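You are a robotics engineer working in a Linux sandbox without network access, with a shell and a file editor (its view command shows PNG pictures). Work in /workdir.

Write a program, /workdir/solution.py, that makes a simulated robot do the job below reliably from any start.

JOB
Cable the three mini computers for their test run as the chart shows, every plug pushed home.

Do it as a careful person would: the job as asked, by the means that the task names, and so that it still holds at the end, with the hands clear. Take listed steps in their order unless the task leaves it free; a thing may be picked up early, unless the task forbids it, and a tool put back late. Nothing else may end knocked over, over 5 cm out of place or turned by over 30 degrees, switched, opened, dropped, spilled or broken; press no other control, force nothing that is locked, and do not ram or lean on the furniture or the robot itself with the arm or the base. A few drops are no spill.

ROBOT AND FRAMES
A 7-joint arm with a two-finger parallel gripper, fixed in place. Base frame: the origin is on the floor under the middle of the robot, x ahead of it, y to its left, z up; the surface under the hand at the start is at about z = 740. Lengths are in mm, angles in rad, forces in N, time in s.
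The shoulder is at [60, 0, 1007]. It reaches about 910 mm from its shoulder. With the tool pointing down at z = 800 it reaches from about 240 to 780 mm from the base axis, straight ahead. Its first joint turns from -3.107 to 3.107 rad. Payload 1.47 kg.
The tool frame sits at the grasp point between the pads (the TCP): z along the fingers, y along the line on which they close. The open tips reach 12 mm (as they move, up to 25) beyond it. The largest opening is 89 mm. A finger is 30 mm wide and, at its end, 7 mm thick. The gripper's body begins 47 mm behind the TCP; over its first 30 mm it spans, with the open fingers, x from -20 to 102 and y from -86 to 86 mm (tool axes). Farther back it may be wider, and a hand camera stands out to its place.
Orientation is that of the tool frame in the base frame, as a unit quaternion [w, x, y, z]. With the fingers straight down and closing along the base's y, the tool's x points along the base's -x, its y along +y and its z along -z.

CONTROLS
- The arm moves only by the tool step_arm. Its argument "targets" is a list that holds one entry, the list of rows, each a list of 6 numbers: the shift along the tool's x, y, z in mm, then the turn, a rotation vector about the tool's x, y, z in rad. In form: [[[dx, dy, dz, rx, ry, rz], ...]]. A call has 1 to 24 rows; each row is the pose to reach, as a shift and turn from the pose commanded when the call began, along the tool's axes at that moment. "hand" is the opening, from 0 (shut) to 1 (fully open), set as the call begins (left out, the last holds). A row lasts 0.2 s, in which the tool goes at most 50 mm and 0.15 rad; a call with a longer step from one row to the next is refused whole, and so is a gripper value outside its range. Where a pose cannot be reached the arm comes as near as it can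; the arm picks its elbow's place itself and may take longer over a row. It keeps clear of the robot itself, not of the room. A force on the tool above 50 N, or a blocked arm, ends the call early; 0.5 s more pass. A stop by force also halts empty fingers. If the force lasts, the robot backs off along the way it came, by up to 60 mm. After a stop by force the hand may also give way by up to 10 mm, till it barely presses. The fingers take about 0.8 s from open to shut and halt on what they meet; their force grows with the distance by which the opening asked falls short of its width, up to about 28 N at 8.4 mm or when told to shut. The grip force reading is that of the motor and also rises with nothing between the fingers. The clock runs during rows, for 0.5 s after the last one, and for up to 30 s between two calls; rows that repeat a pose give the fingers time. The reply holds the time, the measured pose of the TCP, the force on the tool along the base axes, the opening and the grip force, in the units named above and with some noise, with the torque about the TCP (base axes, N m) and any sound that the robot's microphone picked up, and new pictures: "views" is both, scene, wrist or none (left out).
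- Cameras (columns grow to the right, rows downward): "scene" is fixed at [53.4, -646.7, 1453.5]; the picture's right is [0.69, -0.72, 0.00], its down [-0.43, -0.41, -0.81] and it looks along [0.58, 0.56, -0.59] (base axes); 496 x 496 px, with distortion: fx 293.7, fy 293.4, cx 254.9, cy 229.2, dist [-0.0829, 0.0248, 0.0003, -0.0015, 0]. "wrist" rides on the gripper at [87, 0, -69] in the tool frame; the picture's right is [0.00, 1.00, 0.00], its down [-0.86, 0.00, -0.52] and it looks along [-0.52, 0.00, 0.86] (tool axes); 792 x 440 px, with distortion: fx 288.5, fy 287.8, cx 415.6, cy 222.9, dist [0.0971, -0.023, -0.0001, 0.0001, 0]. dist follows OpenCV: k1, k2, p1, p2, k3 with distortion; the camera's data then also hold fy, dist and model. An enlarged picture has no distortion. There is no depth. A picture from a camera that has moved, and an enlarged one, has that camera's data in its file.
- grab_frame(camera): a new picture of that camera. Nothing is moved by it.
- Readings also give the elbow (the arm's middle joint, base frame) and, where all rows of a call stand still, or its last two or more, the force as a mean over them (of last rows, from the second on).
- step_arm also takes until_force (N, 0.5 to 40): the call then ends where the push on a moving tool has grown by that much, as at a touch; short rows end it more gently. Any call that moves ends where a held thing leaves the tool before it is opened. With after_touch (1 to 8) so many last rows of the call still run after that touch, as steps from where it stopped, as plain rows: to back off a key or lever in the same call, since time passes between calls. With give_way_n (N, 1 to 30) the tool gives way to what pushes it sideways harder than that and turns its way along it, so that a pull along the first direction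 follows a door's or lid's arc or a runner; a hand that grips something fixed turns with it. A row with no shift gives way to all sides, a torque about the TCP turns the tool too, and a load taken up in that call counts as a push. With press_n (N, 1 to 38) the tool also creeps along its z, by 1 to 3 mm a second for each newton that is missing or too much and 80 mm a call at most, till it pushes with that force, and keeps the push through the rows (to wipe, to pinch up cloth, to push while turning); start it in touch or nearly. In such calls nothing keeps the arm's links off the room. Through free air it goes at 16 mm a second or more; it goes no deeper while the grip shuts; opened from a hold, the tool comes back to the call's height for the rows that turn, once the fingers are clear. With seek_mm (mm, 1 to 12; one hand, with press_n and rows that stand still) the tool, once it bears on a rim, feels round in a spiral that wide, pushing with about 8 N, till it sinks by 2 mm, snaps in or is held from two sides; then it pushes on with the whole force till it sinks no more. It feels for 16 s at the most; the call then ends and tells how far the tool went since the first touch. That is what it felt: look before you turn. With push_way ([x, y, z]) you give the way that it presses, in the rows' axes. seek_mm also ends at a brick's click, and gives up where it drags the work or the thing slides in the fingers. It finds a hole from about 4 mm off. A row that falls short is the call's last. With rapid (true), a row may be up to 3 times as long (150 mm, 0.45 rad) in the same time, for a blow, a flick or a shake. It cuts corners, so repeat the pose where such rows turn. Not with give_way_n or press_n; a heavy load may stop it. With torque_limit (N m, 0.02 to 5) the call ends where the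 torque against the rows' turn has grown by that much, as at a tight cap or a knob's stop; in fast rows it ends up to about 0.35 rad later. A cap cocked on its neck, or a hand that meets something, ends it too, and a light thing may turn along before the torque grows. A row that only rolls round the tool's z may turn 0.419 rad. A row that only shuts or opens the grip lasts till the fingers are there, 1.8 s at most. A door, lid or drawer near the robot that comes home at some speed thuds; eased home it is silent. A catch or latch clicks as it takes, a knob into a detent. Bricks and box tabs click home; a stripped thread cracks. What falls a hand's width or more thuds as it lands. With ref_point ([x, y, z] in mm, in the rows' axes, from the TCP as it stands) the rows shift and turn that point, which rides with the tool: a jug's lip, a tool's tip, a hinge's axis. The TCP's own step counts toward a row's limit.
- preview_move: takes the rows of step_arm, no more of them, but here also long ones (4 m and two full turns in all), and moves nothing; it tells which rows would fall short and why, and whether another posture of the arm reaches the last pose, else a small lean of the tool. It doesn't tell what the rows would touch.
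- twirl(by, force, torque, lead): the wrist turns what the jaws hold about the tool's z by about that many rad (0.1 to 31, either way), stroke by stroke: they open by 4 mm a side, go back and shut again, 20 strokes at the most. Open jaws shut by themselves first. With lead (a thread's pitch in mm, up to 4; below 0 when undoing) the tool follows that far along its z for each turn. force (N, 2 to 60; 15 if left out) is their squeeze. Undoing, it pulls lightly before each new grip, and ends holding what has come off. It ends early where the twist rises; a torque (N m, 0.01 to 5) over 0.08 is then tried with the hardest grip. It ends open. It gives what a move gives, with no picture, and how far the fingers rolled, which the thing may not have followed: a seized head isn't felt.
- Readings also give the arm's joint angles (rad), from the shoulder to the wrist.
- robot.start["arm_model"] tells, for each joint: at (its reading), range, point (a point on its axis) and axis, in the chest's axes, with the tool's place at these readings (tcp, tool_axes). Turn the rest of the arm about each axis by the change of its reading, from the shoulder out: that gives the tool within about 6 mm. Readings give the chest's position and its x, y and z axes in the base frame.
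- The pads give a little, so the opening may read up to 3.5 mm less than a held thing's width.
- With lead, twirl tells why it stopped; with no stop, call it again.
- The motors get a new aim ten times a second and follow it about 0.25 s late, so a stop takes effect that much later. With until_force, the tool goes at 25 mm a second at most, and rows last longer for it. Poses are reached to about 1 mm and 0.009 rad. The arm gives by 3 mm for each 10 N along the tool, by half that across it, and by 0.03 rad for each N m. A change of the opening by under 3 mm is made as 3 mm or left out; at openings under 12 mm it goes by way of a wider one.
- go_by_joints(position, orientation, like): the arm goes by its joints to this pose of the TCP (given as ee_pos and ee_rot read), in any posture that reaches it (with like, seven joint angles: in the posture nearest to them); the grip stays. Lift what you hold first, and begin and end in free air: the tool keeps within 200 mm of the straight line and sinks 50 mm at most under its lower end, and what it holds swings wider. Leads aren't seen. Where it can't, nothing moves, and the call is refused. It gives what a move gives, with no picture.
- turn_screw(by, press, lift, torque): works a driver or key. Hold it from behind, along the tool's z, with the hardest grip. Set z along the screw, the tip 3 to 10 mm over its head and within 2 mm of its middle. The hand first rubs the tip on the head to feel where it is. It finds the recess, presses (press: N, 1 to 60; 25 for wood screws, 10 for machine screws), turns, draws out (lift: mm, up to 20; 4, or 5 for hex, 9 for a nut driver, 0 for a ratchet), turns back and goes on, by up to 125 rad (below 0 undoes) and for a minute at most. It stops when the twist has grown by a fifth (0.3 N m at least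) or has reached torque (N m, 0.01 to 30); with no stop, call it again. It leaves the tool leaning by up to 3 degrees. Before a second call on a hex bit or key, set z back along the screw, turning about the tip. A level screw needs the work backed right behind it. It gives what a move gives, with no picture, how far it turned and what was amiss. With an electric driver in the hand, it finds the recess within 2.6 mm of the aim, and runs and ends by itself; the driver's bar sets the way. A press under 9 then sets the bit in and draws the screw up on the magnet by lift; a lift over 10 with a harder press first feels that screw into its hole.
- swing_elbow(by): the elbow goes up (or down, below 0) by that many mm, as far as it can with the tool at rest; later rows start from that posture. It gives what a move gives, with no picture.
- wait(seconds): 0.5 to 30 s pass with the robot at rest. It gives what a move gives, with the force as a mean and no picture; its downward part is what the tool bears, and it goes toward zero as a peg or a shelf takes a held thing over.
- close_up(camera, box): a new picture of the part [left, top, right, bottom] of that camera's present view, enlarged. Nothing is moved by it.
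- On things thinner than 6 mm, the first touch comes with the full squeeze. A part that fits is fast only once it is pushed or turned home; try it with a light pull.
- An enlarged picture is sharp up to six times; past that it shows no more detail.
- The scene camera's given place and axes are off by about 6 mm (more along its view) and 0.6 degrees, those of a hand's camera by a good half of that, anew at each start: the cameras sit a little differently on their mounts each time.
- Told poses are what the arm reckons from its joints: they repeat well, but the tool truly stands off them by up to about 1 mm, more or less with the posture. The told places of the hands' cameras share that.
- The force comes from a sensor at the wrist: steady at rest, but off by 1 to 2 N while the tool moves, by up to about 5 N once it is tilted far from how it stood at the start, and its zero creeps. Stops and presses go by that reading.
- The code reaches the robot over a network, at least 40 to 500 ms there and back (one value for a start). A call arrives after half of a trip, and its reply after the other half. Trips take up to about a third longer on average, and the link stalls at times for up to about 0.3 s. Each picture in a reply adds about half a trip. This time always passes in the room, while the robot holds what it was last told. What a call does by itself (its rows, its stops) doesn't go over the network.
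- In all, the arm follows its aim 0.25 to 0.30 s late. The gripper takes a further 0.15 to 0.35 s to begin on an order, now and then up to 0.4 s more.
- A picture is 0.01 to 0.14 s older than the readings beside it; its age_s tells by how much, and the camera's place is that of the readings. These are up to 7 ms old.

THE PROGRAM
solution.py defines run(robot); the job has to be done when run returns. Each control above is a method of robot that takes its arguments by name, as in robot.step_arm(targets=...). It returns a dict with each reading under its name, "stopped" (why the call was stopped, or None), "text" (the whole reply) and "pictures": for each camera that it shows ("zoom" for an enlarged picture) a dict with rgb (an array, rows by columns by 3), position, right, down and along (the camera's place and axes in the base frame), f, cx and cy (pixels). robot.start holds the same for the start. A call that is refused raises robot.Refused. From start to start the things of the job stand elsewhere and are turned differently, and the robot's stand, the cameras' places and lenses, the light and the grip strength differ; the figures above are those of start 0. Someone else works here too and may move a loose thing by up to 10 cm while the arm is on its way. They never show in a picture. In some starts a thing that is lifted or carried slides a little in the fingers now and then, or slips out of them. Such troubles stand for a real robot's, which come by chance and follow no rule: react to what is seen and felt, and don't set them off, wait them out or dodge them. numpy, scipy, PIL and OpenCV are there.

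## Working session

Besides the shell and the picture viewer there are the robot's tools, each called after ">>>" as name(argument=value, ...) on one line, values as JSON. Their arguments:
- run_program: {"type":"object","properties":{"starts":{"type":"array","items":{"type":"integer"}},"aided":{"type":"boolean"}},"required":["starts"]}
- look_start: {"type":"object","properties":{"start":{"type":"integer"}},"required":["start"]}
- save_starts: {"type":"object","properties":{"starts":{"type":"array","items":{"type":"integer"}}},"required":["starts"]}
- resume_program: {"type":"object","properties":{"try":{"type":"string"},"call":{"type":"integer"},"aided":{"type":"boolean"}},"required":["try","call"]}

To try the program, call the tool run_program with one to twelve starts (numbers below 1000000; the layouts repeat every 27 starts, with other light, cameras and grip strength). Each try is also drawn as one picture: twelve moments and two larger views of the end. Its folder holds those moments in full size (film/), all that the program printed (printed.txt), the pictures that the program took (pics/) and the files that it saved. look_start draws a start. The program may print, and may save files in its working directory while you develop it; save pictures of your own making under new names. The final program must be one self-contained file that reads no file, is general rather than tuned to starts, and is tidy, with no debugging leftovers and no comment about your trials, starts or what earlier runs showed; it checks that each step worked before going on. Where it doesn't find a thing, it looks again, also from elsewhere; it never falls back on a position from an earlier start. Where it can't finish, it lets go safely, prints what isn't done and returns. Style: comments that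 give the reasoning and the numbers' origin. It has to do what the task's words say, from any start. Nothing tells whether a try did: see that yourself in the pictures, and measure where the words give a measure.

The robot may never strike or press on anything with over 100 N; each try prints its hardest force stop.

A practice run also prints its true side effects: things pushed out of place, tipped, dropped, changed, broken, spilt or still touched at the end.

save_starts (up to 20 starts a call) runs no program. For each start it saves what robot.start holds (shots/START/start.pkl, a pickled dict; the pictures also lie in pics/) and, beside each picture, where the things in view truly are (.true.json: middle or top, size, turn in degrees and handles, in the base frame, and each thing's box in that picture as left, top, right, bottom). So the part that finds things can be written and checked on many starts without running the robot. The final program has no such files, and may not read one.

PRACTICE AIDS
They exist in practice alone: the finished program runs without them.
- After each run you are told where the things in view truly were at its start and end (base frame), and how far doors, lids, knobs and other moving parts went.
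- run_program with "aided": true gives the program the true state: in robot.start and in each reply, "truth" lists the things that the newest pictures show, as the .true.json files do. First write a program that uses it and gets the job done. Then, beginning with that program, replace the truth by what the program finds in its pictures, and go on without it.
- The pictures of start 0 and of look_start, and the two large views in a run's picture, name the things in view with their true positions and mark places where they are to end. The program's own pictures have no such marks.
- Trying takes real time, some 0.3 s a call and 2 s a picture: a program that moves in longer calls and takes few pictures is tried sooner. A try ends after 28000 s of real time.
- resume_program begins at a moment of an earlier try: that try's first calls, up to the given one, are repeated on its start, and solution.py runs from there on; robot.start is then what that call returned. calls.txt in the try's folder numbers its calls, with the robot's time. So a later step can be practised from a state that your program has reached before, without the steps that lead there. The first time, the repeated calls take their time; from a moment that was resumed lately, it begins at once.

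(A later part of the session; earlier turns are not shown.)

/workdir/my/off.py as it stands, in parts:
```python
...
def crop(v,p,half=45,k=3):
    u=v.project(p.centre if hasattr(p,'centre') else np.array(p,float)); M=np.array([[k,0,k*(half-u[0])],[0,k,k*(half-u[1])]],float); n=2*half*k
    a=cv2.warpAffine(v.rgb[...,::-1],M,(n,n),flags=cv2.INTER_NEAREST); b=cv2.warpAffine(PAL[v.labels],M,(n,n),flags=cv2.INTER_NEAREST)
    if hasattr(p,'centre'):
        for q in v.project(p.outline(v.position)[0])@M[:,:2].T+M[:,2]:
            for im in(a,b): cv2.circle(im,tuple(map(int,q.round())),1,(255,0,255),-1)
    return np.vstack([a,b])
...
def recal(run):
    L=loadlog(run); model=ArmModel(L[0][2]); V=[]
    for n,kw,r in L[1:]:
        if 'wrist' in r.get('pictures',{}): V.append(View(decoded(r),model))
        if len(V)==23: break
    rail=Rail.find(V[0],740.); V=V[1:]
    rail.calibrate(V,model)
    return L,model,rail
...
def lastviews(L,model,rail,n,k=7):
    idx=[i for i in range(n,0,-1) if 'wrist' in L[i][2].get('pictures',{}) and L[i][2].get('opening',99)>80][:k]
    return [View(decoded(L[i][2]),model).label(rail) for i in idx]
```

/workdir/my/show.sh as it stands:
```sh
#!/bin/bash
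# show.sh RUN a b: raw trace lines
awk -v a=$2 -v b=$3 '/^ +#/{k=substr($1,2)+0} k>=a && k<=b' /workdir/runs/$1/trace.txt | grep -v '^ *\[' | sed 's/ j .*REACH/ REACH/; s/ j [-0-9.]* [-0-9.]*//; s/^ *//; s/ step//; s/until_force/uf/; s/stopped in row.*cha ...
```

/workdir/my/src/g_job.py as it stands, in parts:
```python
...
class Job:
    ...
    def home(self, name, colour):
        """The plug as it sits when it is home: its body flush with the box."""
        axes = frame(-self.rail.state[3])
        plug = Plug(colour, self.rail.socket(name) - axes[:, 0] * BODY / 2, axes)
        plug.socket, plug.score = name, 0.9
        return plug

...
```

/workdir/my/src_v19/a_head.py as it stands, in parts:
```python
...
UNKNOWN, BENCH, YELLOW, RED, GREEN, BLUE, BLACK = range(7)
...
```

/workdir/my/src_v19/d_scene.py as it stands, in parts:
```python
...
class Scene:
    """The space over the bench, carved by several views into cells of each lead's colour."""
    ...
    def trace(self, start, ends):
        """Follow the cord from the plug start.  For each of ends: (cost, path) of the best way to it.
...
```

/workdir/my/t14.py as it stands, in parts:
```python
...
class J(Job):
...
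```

>>> run_program(starts=[217,215,239,183,210,382,200,182,186,216])

```text
start 217: the program ran to its end; ended at 1330 s after 500 calls; force stops 0; side effects: none; picture: runs/043_start217/film.png
truly, at the start (base frame, mm): yellow video lead middle [420.0, 409.0, 743.0]; yellow video plug middle [541.0, 456.0, 746.0], turned -78.0 degrees; yellow video plug middle [549.0, 414.0, 746.0], turned -78.0 degrees; red network lead middle [460.0, 283.0, 743.0]; red network plug middle [581.0, 276.0, 746.0], turned -103.0 degrees; red network plug middle [571.0, 235.0, 746.0], turned -103.0 degrees; green network lead middle [348.0, 158.0, 744.0]; green network plug middle [465.0, 185.0, 746.0], turned -89.0 degrees; green network plug middle [469.0, 146.0, 747.0], turned -86.0 degrees; blue network lead middle [408.0, 127.0, 744.0]; blue network plug middle [523.0, 87.0, 746.0], turned -119.0 degrees; blue network plug middle [500.0, 51.0, 746.0], turned -117.0 degrees; black power lead middle [424.0, -2.0, 743.0]; black power plug middle [544.0, -5.0, 746.0], turned -102.0 degrees; black power plug middle [535.0, -47.0, 746.0], turned -102.0 degrees; black power lead middle [429.0, -134.0, 743.0]
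truly, at the end (base frame, mm): yellow video lead middle [540.0, 240.0, 780.0]; yellow video plug middle [615.0, 58.0, 788.0], turned -91.0 degrees; red network lead middle [504.0, 281.0, 764.0]; red network plug middle [617.0, 348.0, 788.0], turned -89.0 degrees; red network plug middle [617.0, 221.0, 788.0], turned -90.0 degrees; green network lead middle [513.0, 204.0, 766.0]; green network plug middle [617.0, 312.0, 788.0], turned -89.0 degrees; green network plug middle [617.0, 94.0, 788.0], turned -91.0 degrees; blue network lead middle [535.0, 122.0, 776.0]; blue network plug middle [617.0, 276.0, 788.0], turned -89.0 degrees; blue network plug middle [617.0, -33.0, 788.0], turned -91.0 degrees; black power lead middle [514.0, -88.0, 765.0]; black power plug middle [615.0, 22.0, 788.0], turned -90.0 degrees; black power plug middle [615.0, -200.0, 788.0], turned -90.0 degrees; black power lead middle [537.0, -7.0, 778.0]; black power plug middle [615.0, 149.0, 788.0], turned -89.0 degrees
calls 500 clock 1329.9 survey_all@145 survey_all@208 pull_out@299 pull_out@344 survey_all@414 pull_out@455 END snaps=14@491 black:A5,B6,C5

start 215: the program ran to its end; ended at 1101 s after 432 calls; force stops 0; side effects: none; picture: runs/043_start215/film.png
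truly, at the start (base frame, mm): yellow video lead middle [430.0, 302.0, 743.0]; yellow video plug middle [557.0, 285.0, 746.0], turned -107.0 degrees; yellow video plug middle [545.0, 245.0, 746.0], turned -107.0 degrees; red network lead middle [403.0, 178.0, 743.0]; red network plug middle [515.0, 130.0, 746.0], turned -123.0 degrees; red network plug middle [492.0, 95.0, 746.0], turned -123.0 degrees; green network lead middle [355.0, 41.0, 743.0]; green network plug middle [475.0, 21.0, 746.0], turned -110.0 degrees; green network plug middle [461.0, -19.0, 746.0], turned -110.0 degrees; blue network lead middle [471.0, -45.0, 743.0]; blue network plug middle [582.0, 6.0, 746.0], turned -98.0 degrees; blue network plug middle [576.0, -36.0, 746.0], turned -98.0 degrees; black power lead middle [390.0, -186.0, 743.0]; black power plug middle [509.0, -169.0, 746.0], turned -92.0 degrees; black power plug middle [507.0, -211.0, 746.0], turned -92.0 degrees; black power lead middle [466.0, -274.0, 743.0]
truly, at the end (base frame, mm): yellow video lead middle [540.0, 91.0, 779.0]; yellow video plug middle [615.0, 275.0, 788.0], turned -89.0 degrees; yellow video plug middle [615.0, -92.0, 788.0], turned -91.0 degrees; red network lead middle [504.0, 133.0, 764.0]; red network plug middle [617.0, 198.0, 788.0], turned -90.0 degrees; red network plug middle [617.0, 71.0, 788.0], turned -90.0 degrees; green network lead middle [514.0, 53.0, 766.0]; green network plug middle [617.0, 162.0, 788.0], turned -90.0 degrees; green network plug middle [617.0, -56.0, 788.0], turned -91.0 degrees; blue network lead middle [542.0, -32.0, 772.0]; blue network plug middle [617.0, 126.0, 788.0], turned -90.0 degrees; blue network plug middle [617.0, -183.0, 788.0], turned -91.0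 degrees; black power lead middle [535.0, -157.0, 778.0]; black power plug middle [615.0, -1.0, 788.0], turned -89.0 degrees; black power plug middle [615.0, -314.0, 788.0], turned -91.0 degrees; black power lead middle [504.0, -319.0, 765.0]
calls 432 clock 1100.5 survey_all@145 END snaps=14@423 black:A6,C222,C5

start 239: the program ran to its end; ended at 1901 s after 667 calls; force stops 0; side effects: none; picture: runs/043_start239/film.png
truly, at the start (base frame, mm): yellow video lead middle [451.0, 334.0, 744.0]; yellow video plug middle [562.0, 407.0, 746.0], turned -64.0 degrees; yellow video plug middle [572.0, 366.0, 746.0], turned -63.0 degrees; red network lead middle [432.0, 263.0, 745.0]; red network plug middle [547.0, 276.0, 746.0], turned -96.0 degrees; red network plug middle [555.0, 237.0, 746.0], turned -93.0 degrees; green network lead middle [488.0, 143.0, 743.0]; green network plug middle [603.0, 168.0, 746.0], turned -80.0 degrees; green network plug middle [611.0, 127.0, 746.0], turned -80.0 degrees; blue network lead middle [432.0, 32.0, 743.0]; blue network plug middle [529.0, 104.0, 746.0], turned -64.0 degrees; blue network plug middle [548.0, 66.0, 746.0], turned -63.0 degrees; black power lead middle [417.0, -55.0, 743.0]; black power plug middle [525.0, -3.0, 746.0], turned -75.0 degrees; black power plug middle [536.0, -44.0, 746.0], turned -75.0 degrees; black power lead middle [401.0, -150.0, 743.0]
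truly, at the end (base frame, mm): yellow video lead middle [603.0, 242.0, 788.0]; yellow video plug middle [665.0, 59.0, 788.0], turned -91.0 degrees; yellow video plug middle [665.0, 425.0, 788.0], turned -90.0 degrees; red network lead middle [554.0, 287.0, 764.0]; red network plug middle [667.0, 348.0, 788.0], turned -89.0 degrees; red network plug middle [667.0, 221.0, 788.0], turned -91.0 degrees; green network lead middle [564.0, 209.0, 766.0]; green network plug middle [667.0, 312.0, 788.0], turned -89.0 degrees; green network plug middle [667.0, 94.0, 788.0], turned -91.0 degrees; blue network lead middle [586.0, 122.0, 773.0]; blue network plug middle [667.0, 276.0, 788.0], turned -88.0 degrees; blue network plug middle [667.0, -32.0, 788.0], turned -91.0 degrees; black power lead middle [587.0, -7.0, 773.0]; black power plug middle [665.0, 149.0, 788.0], turned -89.0 degrees; black power plug middle [665.0, -163.0, 788.0], turned -91.0 degrees; black power lead middle [565.0, -88.0, 766.0]
calls 667 clock 1900.8 survey_all@95 survey_all@163 survey_all@231 pull_out@248 pull_out@265 take-fail@282 flip@282 pick-fail@282 flip@324 survey_all@353 survey_all@418 pull_out@464 pull_out@507 survey_all@521 pull_out@538 insert-fail@553 put_down@558 survey_all@572 pull_out@618 flip@635 END snaps=14@658 black:A6,B5,C5

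start 183: the program ran to its end; ended at 2036 s after 705 calls; force stops 0; side effects: none; picture: runs/043_start183/film.png
truly, at the start (base frame, mm): yellow video lead middle [436.0, 107.0, 743.0]; yellow video plug middle [537.0, 190.0, 746.0], turned -64.0 degrees; yellow video plug middle [556.0, 150.0, 747.0], turned -59.0 degrees; red network lead middle [468.0, 110.0, 746.0]; red network plug middle [587.0, 89.0, 746.0], turned -109.0 degrees; red network plug middle [572.0, 50.0, 747.0], turned -110.0 degrees; green network lead middle [415.0, -65.0, 745.0]; green network plug middle [498.0, 24.0, 746.0], turned -55.0 degrees; green network plug middle [522.0, -10.0, 747.0], turned -51.0 degrees; blue network lead middle [414.0, -115.0, 745.0]; blue network plug middle [533.0, -137.0, 746.0], turned -107.0 degrees; blue network plug middle [516.0, -178.0, 747.0], turned -112.0 degrees; black power lead middle [441.0, -204.0, 743.0]; black power plug middle [557.0, -232.0, 746.0], turned -114.0 degrees; black power plug middle [540.0, -271.0, 746.0], turned -114.0 degrees; black power lead middle [361.0, -309.0, 743.0]
truly, at the end (base frame, mm): yellow video lead middle [540.0, 43.0, 773.0]; yellow video plug middle [615.0, 225.0, 788.0], turned -88.0 degrees; yellow video plug middle [615.0, -141.0, 788.0], turned -92.0 degrees; red network lead middle [508.0, 102.0, 764.0]; red network plug middle [617.0, 148.0, 788.0], turned -90.0 degrees; red network plug middle [617.0, 21.0, 788.0], turned -90.0 degrees; green network lead middle [547.0, -19.0, 777.0]; green network plug middle [617.0, -105.0, 788.0], turned -90.0 degrees; green network plug middle [617.0, 111.0, 788.0], turned -88.0 degrees; blue network lead middle [540.0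, -77.0, 771.0]; blue network plug middle [616.0, 75.0, 788.0], turned -88.0 degrees; blue network plug middle [617.0, -232.0, 788.0], turned -92.0 degrees; black power lead middle [536.0, -207.0, 776.0]; black power plug middle [615.0, -51.0, 788.0], turned -88.0 degrees; black power plug middle [615.0, -363.0, 788.0], turned -91.0 degrees; black power lead middle [514.0, -288.0, 769.0]
calls 705 clock 2035.7 survey_all@94 survey_all@168 take-fail@187 pick-fail@187 pull_out@234 pull_out@299 pull_out@328 survey_all@342 press_again@392 take-fail@407 pull_out@407 pull_out@423 survey_all@462 pull_out@479 survey_all@552 survey_all@620 pull_out@637 END snaps=14@696 black:A4,B5,C4

start 210: the program ran to its end; ended at 1721 s after 657 calls; force stops 1, the hardest at 50 N; side effects: none; picture: runs/043_start210/film.png
truly, at the start (base frame, mm): yellow video lead middle [436.0, 107.0, 743.0]; yellow video plug middle [537.0, 190.0, 746.0], turned -64.0 degrees; yellow video plug middle [556.0, 150.0, 747.0], turned -59.0 degrees; red network lead middle [468.0, 110.0, 746.0]; red network plug middle [587.0, 89.0, 746.0], turned -109.0 degrees; red network plug middle [572.0, 50.0, 747.0], turned -110.0 degrees; green network lead middle [415.0, -65.0, 745.0]; green network plug middle [498.0, 24.0, 746.0], turned -55.0 degrees; green network plug middle [522.0, -10.0, 747.0], turned -51.0 degrees; blue network lead middle [414.0, -115.0, 745.0]; blue network plug middle [533.0, -137.0, 746.0], turned -107.0 degrees; blue network plug middle [516.0, -178.0, 747.0], turned -112.0 degrees; black power lead middle [441.0, -204.0, 743.0]; black power plug middle [557.0, -232.0, 746.0], turned -114.0 degrees; black power plug middle [540.0, -271.0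, 746.0], turned -114.0 degrees; black power lead middle [361.0, -309.0, 743.0]
truly, at the end (base frame, mm): yellow video lead middle [541.0, 46.0, 771.0]; yellow video plug middle [615.0, 225.0, 788.0], turned -88.0 degrees; yellow video plug middle [614.0, -140.0, 788.0], turned -94.0 degrees; red network lead middle [504.0, 85.0, 765.0]; red network plug middle [617.0, 148.0, 788.0], turned -89.0 degrees; red network plug middle [617.0, 21.0, 788.0], turned -90.0 degrees; green network lead middle [539.0, 1.0, 770.0]; green network plug middle [617.0, -105.0, 788.0], turned -91.0 degrees; green network plug middle [617.0, 112.0, 788.0], turned -90.0 degrees; blue network lead middle [539.0, -71.0, 769.0]; blue network plug middle [616.0, 76.0, 788.0], turned -88.0 degrees; blue network plug middle [617.0, -232.0, 788.0], turned -92.0 degrees; black power lead middle [537.0, -206.0, 773.0]; black power plug middle [615.0, -51.0, 788.0], turned -89.0 degrees; black power plug middle [615.0, -363.0, 788.0], turned -91.0 degrees; black power lead middle [514.0, -289.0, 770.0]
calls 657 clock 1720.7 survey_all@99 survey_all@168 take-fail@186 pick-fail@186 pull_out@201 pull_out@230 take-fail@260 pull_out@260 survey_all@274 take-fail@290 pick-fail@290 pull_out@305 survey_all@321 survey_all@442 pull_out@459 survey_all@523 pull_out@540 END snaps=14@648 black:A5,B5,C5

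start 382: the program ran to its end; ended at 5758 s after 1324 calls; force stops 0; side effects: none; picture: runs/043_start382/film.png
truly, at the start (base frame, mm): yellow video lead middle [402.0, 275.0, 743.0]; yellow video plug middle [522.0, 321.0, 746.0], turned -78.0 degrees; yellow video plug middle [531.0, 280.0, 746.0], turned -78.0 degrees; red network lead middle [320.0, 95.0, 743.0]; red network plug middle [418.0, 165.0, 746.0], turned -64.0 degrees; red network plug middle [436.0, 128.0, 746.0], turned -64.0 degrees; green network lead middle [407.0, -5.0, 748.0]; green network plug middle [503.0, 68.0, 747.0], turned -62.0 degrees; green network plug middle [523.0, 30.0, 746.0], turned -62.0 degrees; blue network lead middle [404.0, -37.0, 746.0]; blue network plug middle [525.0, -26.0, 747.0], turned -94.0 degrees; blue network plug middle [519.0, -54.0, 747.0], turned -87.0 degrees; black power lead middle [394.0, -61.0, 746.0]; black power plug middle [503.0, -110.0, 746.0], turned -124.0 degrees; black power plug middle [478.0, -145.0, 746.0], turned -125.0 degrees; black power lead middle [462.0, -282.0, 743.0]
truly, at the end (base frame, mm): yellow video lead middle [540.0, 143.0, 774.0]; yellow video plug middle [615.0, 325.0, 788.0], turned -89.0 degrees; yellow video plug middle [615.0, -41.0, 788.0], turned -93.0 degrees; red network lead middle [503.0, 185.0, 767.0]; red network plug middle [617.0, 248.0, 788.0], turned -90.0 degrees; red network plug middle [617.0, 121.0, 788.0], turned -90.0 degrees; green network lead middle [531.0, 71.0, 770.0]; green network plug middle [616.0, 211.0, 788.0], turned 92.0 degrees; green network plug middle [617.0, -6.0, 788.0], turned 90.0 degrees; blue network lead middle [544.0, 30.0,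 764.0]; blue network plug middle [617.0, 176.0, 788.0], turned -89.0 degrees; blue network plug middle [617.0, -132.0, 788.0], turned -92.0 degrees; black power lead middle [536.0, -101.0, 764.0]; black power plug middle [615.0, 48.0, 788.0], turned -88.0 degrees; black power plug middle [615.0, -263.0, 787.0], turned -92.0 degrees; black power lead middle [515.0, -189.0, 766.0]
calls 1324 clock 5758.2 draw_out@73 put_down@78 press_again@78 survey_all@92 press_again@138 survey_all@187 flip@208 press_again@240 survey_all@272 survey_all@306 survey_all@348 pull_out@360 recover@360 survey_all@392 survey_all@406 survey_all@438 survey_all@480 pull_out@492 recover@492 pull_out@523 survey_all@564 flip@581 pull_out@628 insert-fail@645 put_down@650 insert-fail@669 tip@669 put_down@679 tip@690 put_down@697 pull_out@697 survey_all@713 insert-fail@727 tip@727 put_down@734 insert-fail@748 tip@748 put_down@755 tip@766 put_down@773 pull_out@773 insert-fail@788 tip@788 put_down@795 survey_all@809 seek@835 insert-fail@839 tip@839 put_down@846 pull_out@914 pull_out@955 pull_out@1001 seek@1046 draw_out@1075 put_down@1080 press_again@1080 press_again@1126 pull_out@1171 put_down@1220 pull_out@1220 seek@1243 insert-fail@1246 tip@1246 put_down@1253 seek@1276 press_again@1305 END snaps=14@1317 black:A8,B6,C5

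start 200: the program ran to its end; ended at 1867 s after 662 calls; force stops 0; side effects: none; picture: runs/043_start200/film.png
truly, at the start (base frame, mm): yellow video lead middle [389.0, 256.0, 743.0]; yellow video plug middle [516.0, 229.0, 746.0], turned -111.0 degrees; yellow video plug middle [500.0, 190.0, 746.0], turned -111.0 degrees; red network lead middle [464.0, 153.0, 743.0]; red network plug middle [584.0, 169.0, 746.0], turned -92.0 degrees; red network plug middle [582.0, 127.0, 746.0], turned -92.0 degrees; green network lead middle [407.0, 40.0, 743.0]; green network plug middle [528.0, 35.0, 746.0], turned -103.0 degrees; green network plug middle [519.0, -6.0, 746.0], turned -103.0 degrees; blue network lead middle [412.0, -105.0, 743.0]; blue network plug middle [532.0, -99.0, 746.0], turned -97.0 degrees; blue network plug middle [527.0, -140.0, 746.0], turned -97.0 degrees; black power lead middle [490.0, -157.0, 743.0]; black power plug middle [609.0, -152.0, 746.0], turned -125.0 degrees; black power plug middle [585.0, -186.0, 746.0], turned -125.0 degrees; black power lead middle [444.0, -230.0, 745.0]
truly, at the end (base frame, mm): yellow video lead middle [590.0, 92.0, 778.0]; yellow video plug middle [665.0, 275.0, 788.0], turned -89.0 degrees; yellow video plug middle [665.0, -91.0, 788.0], turned -92.0 degrees; red network lead middle [554.0, 135.0, 764.0]; red network plug middle [667.0, 198.0, 788.0], turned -90.0 degrees; red network plug middle [667.0, 71.0, 788.0], turned -90.0 degrees; green network lead middle [564.0, 54.0, 765.0]; green network plug middle [667.0, 162.0, 788.0], turned -89.0 degrees; green network plug middle [667.0, -56.0, 788.0], turned -90.0 degrees; blue network lead middle [586.0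, -28.0, 774.0]; blue network plug middle [667.0, 126.0, 788.0], turned -89.0 degrees; blue network plug middle [667.0, -182.0, 788.0], turned -91.0 degrees; black power lead middle [570.0, -259.0, 769.0]; black power plug middle [665.0, -128.0, 788.0], turned -90.0 degrees; black power plug middle [665.0, -350.0, 787.0], turned -90.0 degrees; black power lead middle [586.0, -159.0, 776.0]
calls 662 clock 1867.2 survey_all@92 survey_all@162 survey_all@291 survey_all@356 take-fail@373 flip@373 pick-fail@373 survey_all@389 flip@405 insert-fail@406 put_down@411 survey_all@427 put_down@445 pull_out@445 survey_all@459 flip@473 seek@481 flip@523 survey_all@553 pull_out@568 pull_out@612 flip@629 END snaps=14@655 black:A5,B6,C764

start 182: the program ran to its end; ended at 1292 s after 511 calls; force stops 0; side effects: none; picture: runs/043_start182/film.png
truly, at the start (base frame, mm): yellow video lead middle [394.0, 267.0, 743.0]; yellow video plug middle [523.0, 263.0, 746.0], turned -101.0 degrees; yellow video plug middle [515.0, 222.0, 746.0], turned -101.0 degrees; red network lead middle [367.0, 186.0, 743.0]; red network plug middle [475.0, 132.0, 746.0], turned -126.0 degrees; red network plug middle [450.0, 99.0, 746.0], turned -126.0 degrees; green network lead middle [322.0, 2.0, 743.0]; green network plug middle [438.0, 38.0, 746.0], turned -83.0 degrees; green network plug middle [443.0, -4.0, 746.0], turned -83.0 degrees; blue network lead middle [436.0, -56.0, 743.0]; blue network plug middle [512.0, 39.0, 746.0], turned -57.0 degrees; blue network plug middle [535.0, 4.0, 746.0], turned -57.0 degrees; black power lead middle [409.0, -191.0, 743.0]; black power plug middle [519.0, -144.0, 746.0], turned -77.0 degrees; black power plug middle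 [528.0, -185.0, 746.0], turned -77.0 degrees; black power lead middle [406.0, -261.0, 743.0]
truly, at the end (base frame, mm): yellow video lead middle [490.0, 91.0, 781.0]; yellow video plug middle [565.0, 275.0, 788.0], turned -89.0 degrees; yellow video plug middle [565.0, -91.0, 788.0], turned -91.0 degrees; red network lead middle [454.0, 134.0, 764.0]; red network plug middle [567.0, 198.0, 788.0], turned -90.0 degrees; red network plug middle [567.0, 71.0, 788.0], turned -90.0 degrees; green network lead middle [463.0, 53.0, 767.0]; green network plug middle [567.0, 162.0, 788.0], turned -90.0 degrees; blue network lead middle [486.0, -32.0, 776.0]; blue network plug middle [567.0, 126.0, 788.0], turned -90.0 degrees; blue network plug middle [567.0, -182.0, 788.0], turned -91.0 degrees; black power lead middle [487.0, -156.0, 772.0]; black power plug middle [565.0, -1.0, 788.0], turned -88.0 degrees; black power plug middle [565.0, -313.0, 788.0], turned -91.0 degrees; black power lead middle [458.0, -300.0, 765.0]; black power plug middle [565.0, -254.0, 787.0], turned -91.0 degrees
calls 511 clock 1291.5 survey_all@96 survey_all@157 pull_out@222 survey_all@294 pull_out@446 pull_out@464 END snaps=14@502 black:A6,B4,C5

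start 186: the program ran to its end; ended at 1335 s after 507 calls; force stops 0; side effects: none; picture: runs/043_start186/film.png
truly, at the start (base frame, mm): yellow video lead middle [436.0, 346.0, 743.0]; yellow video plug middle [556.0, 298.0, 746.0], turned -121.0 degrees; yellow video plug middle [534.0, 262.0, 746.0], turned -121.0 degrees; red network lead middle [388.0, 227.0, 743.0]; red network plug middle [503.0, 190.0, 746.0], turned -118.0 degrees; red network plug middle [483.0, 153.0, 746.0], turned -118.0 degrees; green network lead middle [499.0, 148.0, 747.0]; green network plug middle [616.0, 173.0, 746.0], turned -87.0 degrees; green network plug middle [618.0, 131.0, 746.0], turned -87.0 degrees; blue network lead middle [441.0, 64.0, 743.0]; blue network plug middle [551.0, 15.0, 746.0], turned -124.0 degrees; blue network plug middle [528.0, -20.0, 746.0], turned -124.0 degrees; black power lead middle [449.0, -205.0, 743.0]; black power plug middle [551.0, -142.0, 746.0], turned -68.0 degrees; black power plug middle [567.0, -181.0, 746.0], turned -68.0 degrees; black power lead middle [458.0, -287.0, 743.0]
truly, at the end (base frame, mm): yellow video lead middle [591.0, 141.0, 777.0]; yellow video plug middle [665.0, 325.0, 788.0], turned -89.0 degrees; yellow video plug middle [665.0, -41.0, 788.0], turned -91.0 degrees; red network lead middle [553.0, 185.0, 769.0]; red network plug middle [667.0, 248.0, 788.0], turned -90.0 degrees; green network lead middle [562.0, 103.0, 764.0]; green network plug middle [667.0, 212.0, 788.0], turned -89.0 degrees; green network plug middle [667.0, -5.0, 788.0], turned -91.0 degrees; blue network lead middle [588.0, 22.0, 770.0]; blue network plug middle [667.0, 176.0, 788.0], turned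 -90.0 degrees; blue network plug middle [667.0, -132.0, 788.0], turned -90.0 degrees; black power lead middle [585.0, -107.0, 777.0]; black power plug middle [665.0, -263.0, 788.0], turned -91.0 degrees; black power lead middle [565.0, -188.0, 766.0]; black power plug middle [665.0, -78.0, 788.0], turned -90.0 degrees; black power plug middle [665.0, -300.0, 788.0], turned -90.0 degrees
calls 507 clock 1334.6 survey_all@95 flip@140 survey_all@332 survey_all@400 pull_out@417 pull_out@461 END snaps=14@498 black:A7,B5,C5

start 216: the program ran to its end; ended at 1634 s after 589 calls; force stops 0; side effects: none; picture: runs/043_start216/film.png
truly, at the start (base frame, mm): yellow video lead middle [443.0, 257.0, 743.0]; yellow video plug middle [572.0, 260.0, 746.0], turned -98.0 degrees; yellow video plug middle [567.0, 218.0, 746.0], turned -98.0 degrees; red network lead middle [457.0, 114.0, 743.0]; red network plug middle [570.0, 158.0, 746.0], turned -79.0 degrees; red network plug middle [578.0, 117.0, 746.0], turned -79.0 degrees; green network lead middle [483.0, 14.0, 743.0]; green network plug middle [604.0, 23.0, 746.0], turned -96.0 degrees; green network plug middle [600.0, -19.0, 746.0], turned -96.0 degrees; blue network lead middle [409.0, -110.0, 743.0]; blue network plug middle [526.0, -78.0, 746.0], turned -85.0 degrees; blue network plug middle [529.0, -120.0, 746.0], turned -85.0 degrees; black power lead middle [493.0, -159.0, 743.0]; black power plug middle [614.0, -152.0, 746.0], turned -103.0 degrees; black power plug middle [604.0, -193.0, 746.0], turned -103.0 degrees; black power lead middle [497.0, -261.0, 743.0]
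truly, at the end (base frame, mm): yellow video lead middle [590.0, 91.0, 779.0]; yellow video plug middle [665.0, 275.0, 788.0], turned -89.0 degrees; yellow video plug middle [665.0, -91.0, 787.0], turned -90.0 degrees; red network lead middle [554.0, 130.0, 764.0]; red network plug middle [667.0, 198.0, 788.0], turned -90.0 degrees; red network plug middle [667.0, 71.0, 788.0], turned -90.0 degrees; green network lead middle [563.0, 53.0, 767.0]; green network plug middle [667.0, 162.0, 788.0], turned -89.0 degrees; green network plug middle [667.0, -55.0, 788.0], turned -90.0 degrees; blue network lead middle [606.0, -25.0, 786.0]; blue network plug middle [667.0, 126.0, 788.0], turned -89.0 degrees; blue network plug middle [667.0, -182.0, 788.0], turned -91.0 degrees; black power lead middle [645.0, -156.0, 795.0]; black power plug middle [665.0, -1.0, 788.0], turned -88.0 degrees; black power plug middle [664.0, -313.0, 788.0], turned -93.0 degrees; black power lead middle [559.0, -295.0, 766.0]
calls 589 clock 1634.1 survey_all@95 survey_all@320 pull_out@417 pull_out@438 insert-fail@457 put_down@462 insert-fail@481 put_down@488 survey_all@502 pull_out@521 press_again@570 END snaps=14@580 black:B21,B5,C5
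```

```bash
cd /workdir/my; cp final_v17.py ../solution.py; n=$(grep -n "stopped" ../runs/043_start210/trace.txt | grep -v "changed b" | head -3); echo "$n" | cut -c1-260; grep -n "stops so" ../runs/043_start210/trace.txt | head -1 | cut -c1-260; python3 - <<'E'
import glob,json,cv2,numpy as np
out=[]
for run in ('043_start200','043_start216'):
    fs=sorted(glob.glob('/workdir/runs/%s/pics/*_wrist.png'%run))[-6:]
    out.append(np.hstack([cv2.imread(f)[::-1,::-1] for f in (fs[2],fs[4])]))
cv2.imwrite('w.png',np.vstack(out))
E
```

```text
376:      #288 782s step {'hand': 0.0} [557.3, 21.0, 775.4] F [-0.2, 0.5, 0.6] op 0.0 j 0.082 1.196  stopped in row 1: the force on the tool passed its limit at  stops so far: 1, the hardest at 50 N
376:      #288 782s step {'hand': 0.0} [557.3, 21.0, 775.4] F [-0.2, 0.5, 0.6] op 0.0 j 0.082 1.196  stopped in row 1: the force on the tool passed its limit at  stops so far: 1, the hardest at 50 N
```

View /workdir/my/w.png

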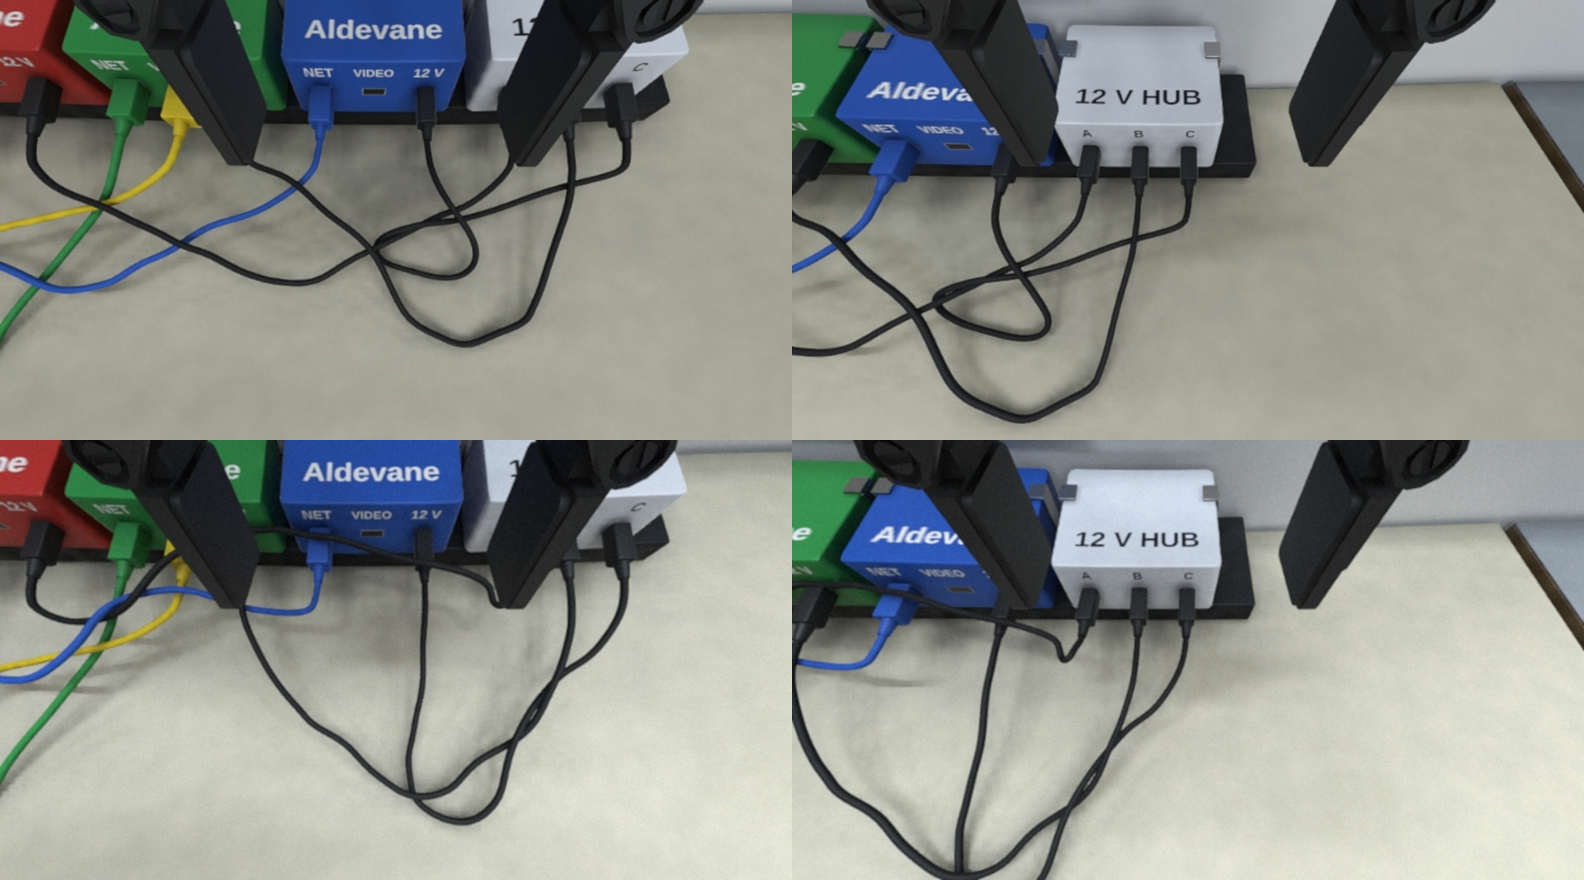

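```bash
cd /workdir/my; python3 - <<'E'
from off import *
from t14 import J
L,model,rail=recal('043_start216'); V=lastviews(L,model,rail,len(L)-1,6); j=J(rail); face,green=rail.state[:2]
sc=Scene(V,rail,(face-300,green-420),(face+10,green+160)); hubs=[j.home('HUB '+k,BLACK) for k in 'ABC']
for c in('GREEN','BLUE'):
    r=sc.trace(j.home(c+' 12V',BLACK),hubs); print(c,[(round(x[0],1),x[1].mean(0).round()) for x in r])
p=r[2][1][-22]
t=[crop(v,p,85,3)[:510][::-1,::-1] for v in V[2:5]]; cv2.imwrite('w.png',(255*(np.hstack(t)/255.)**0.5).astype(np.uint8))
E
python3 st.py 043_start216 320 580 | grep -v "opt\|take" | cut -c1-200 | head -24; ./show.sh 043_start210 283 290
```

```text
GREEN [(np.float64(59.9), array([ 565., -248.,  768.])), (np.float64(4.6), array([ 561., -244.,  766.])), (np.float64(11.0), array([ 562., -252.,  766.]))]
BLUE [(np.float64(67.9), array([ 563., -290.,  766.])), (np.float64(10.9), array([ 556., -287.,  765.])), (np.float64(5.5), array([ 559., -294.,  765.]))]
320 ALL <blue [524 -76 746] y5 s0> <blue [528 -118 746] y5 s0> n78 <black [623 -415 746] y1 s0> <black [624 -457 746] y1 s0> n79
320 == NETWORK 3-BLUE NET
328 near <blue [524 -76 746] y5 s0> <blue [528 -118 746] y5 s0> n79
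348   insert  True
350 == NETWORK 3-BLUE NET
356 near <blue [552 -53 746] y59 s0> <BLUE NET> n78
377   insert  True
379 == GREEN 12V-HUB B
385 near <black [623 -415 746] y1 s0> <black [624 -457 746] y1 s0> n79
399   insert  True
401 == GREEN 12V-HUB B
407 near <HUB B> <black [646 -413 746] y-32 s0> n79
417   pull_out  True
417 == GREEN 12V-HUB B
423 near <HUB B> <black [654 -407 746] y-32 s0> n79
438   pull_out  True
438 == GREEN 12V-HUB B
444 near <black [649 -306 746] y-5 s0> <HUB B> n78
457   insert  False
462   put_down  None
462 == GREEN 12V-HUB B
468 near <black [644 -304 746] y-4 s0> <HUB B> n79
481   insert  False
488   put_down  None
#283 772s {'hand': 1.0} [560.7, -27.5, 853.0] F [-0.3, 0.4, 0.5] op 88.8  
#284 774s {'hand': np.float64(0.28)} [560.7, -27.5, 853.2] F [-0.3, 0.6, 0.5] op 24.8  
#285 778s {'uf': 5.0} [571.9, -1.0, 788.3] F [-0.1, 0.4, 0.6] op 24.8  
#286 779s {'uf': 5.0} [554.3, 15.5, 787.8] F [0.0, 0.3, 0.4] op 24.8  
#287 781s {'uf': 4} [556.7, 20.9, 774.7] F [-0.1, 0.1, 1.1] op 24.8  
#288 782s {'hand': 0.0} [557.3, 21.0, 775.4] F [-0.2, 0.5, 0.6] op 0.0  stopped in row 1: the force on the tool passed i
#289 784s {'hand': np.float64(0.28)} [557.4, 21.0, 775.4] F [0.4, 0.3, 0.8] op 24.8   stops so far: 1, the hardest at 50
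#290 788s {'uf': 5.0} [550.9, 20.4, 859.6] F [-0.2, 0.4, 0.4] op 24.8   stops so far: 1, the hardest at 50 N
take(<green [563.8  37.8 746.3] y68 p0 r0 s0.81 >, <grasp c7.2 b6 (5, 5) t0.40 shallow e[ 17. -17.]>) -> None [0.0s]
pick((7.96, <green [563.8  37.8 746.3] y68 p0 r0 s0.81 >, GREEN NET, 1, <grasp c7.2 b6 (5, 5) t0.40 shallow e[ 17. -17.]
choose() -> (NETWORK 2-GREEN NET, Lead(<green [527.2  35.8 747.8] y87 p-5 r-8 s0.92 > <green [563.8  37.8 746.3] y68 p0 
```

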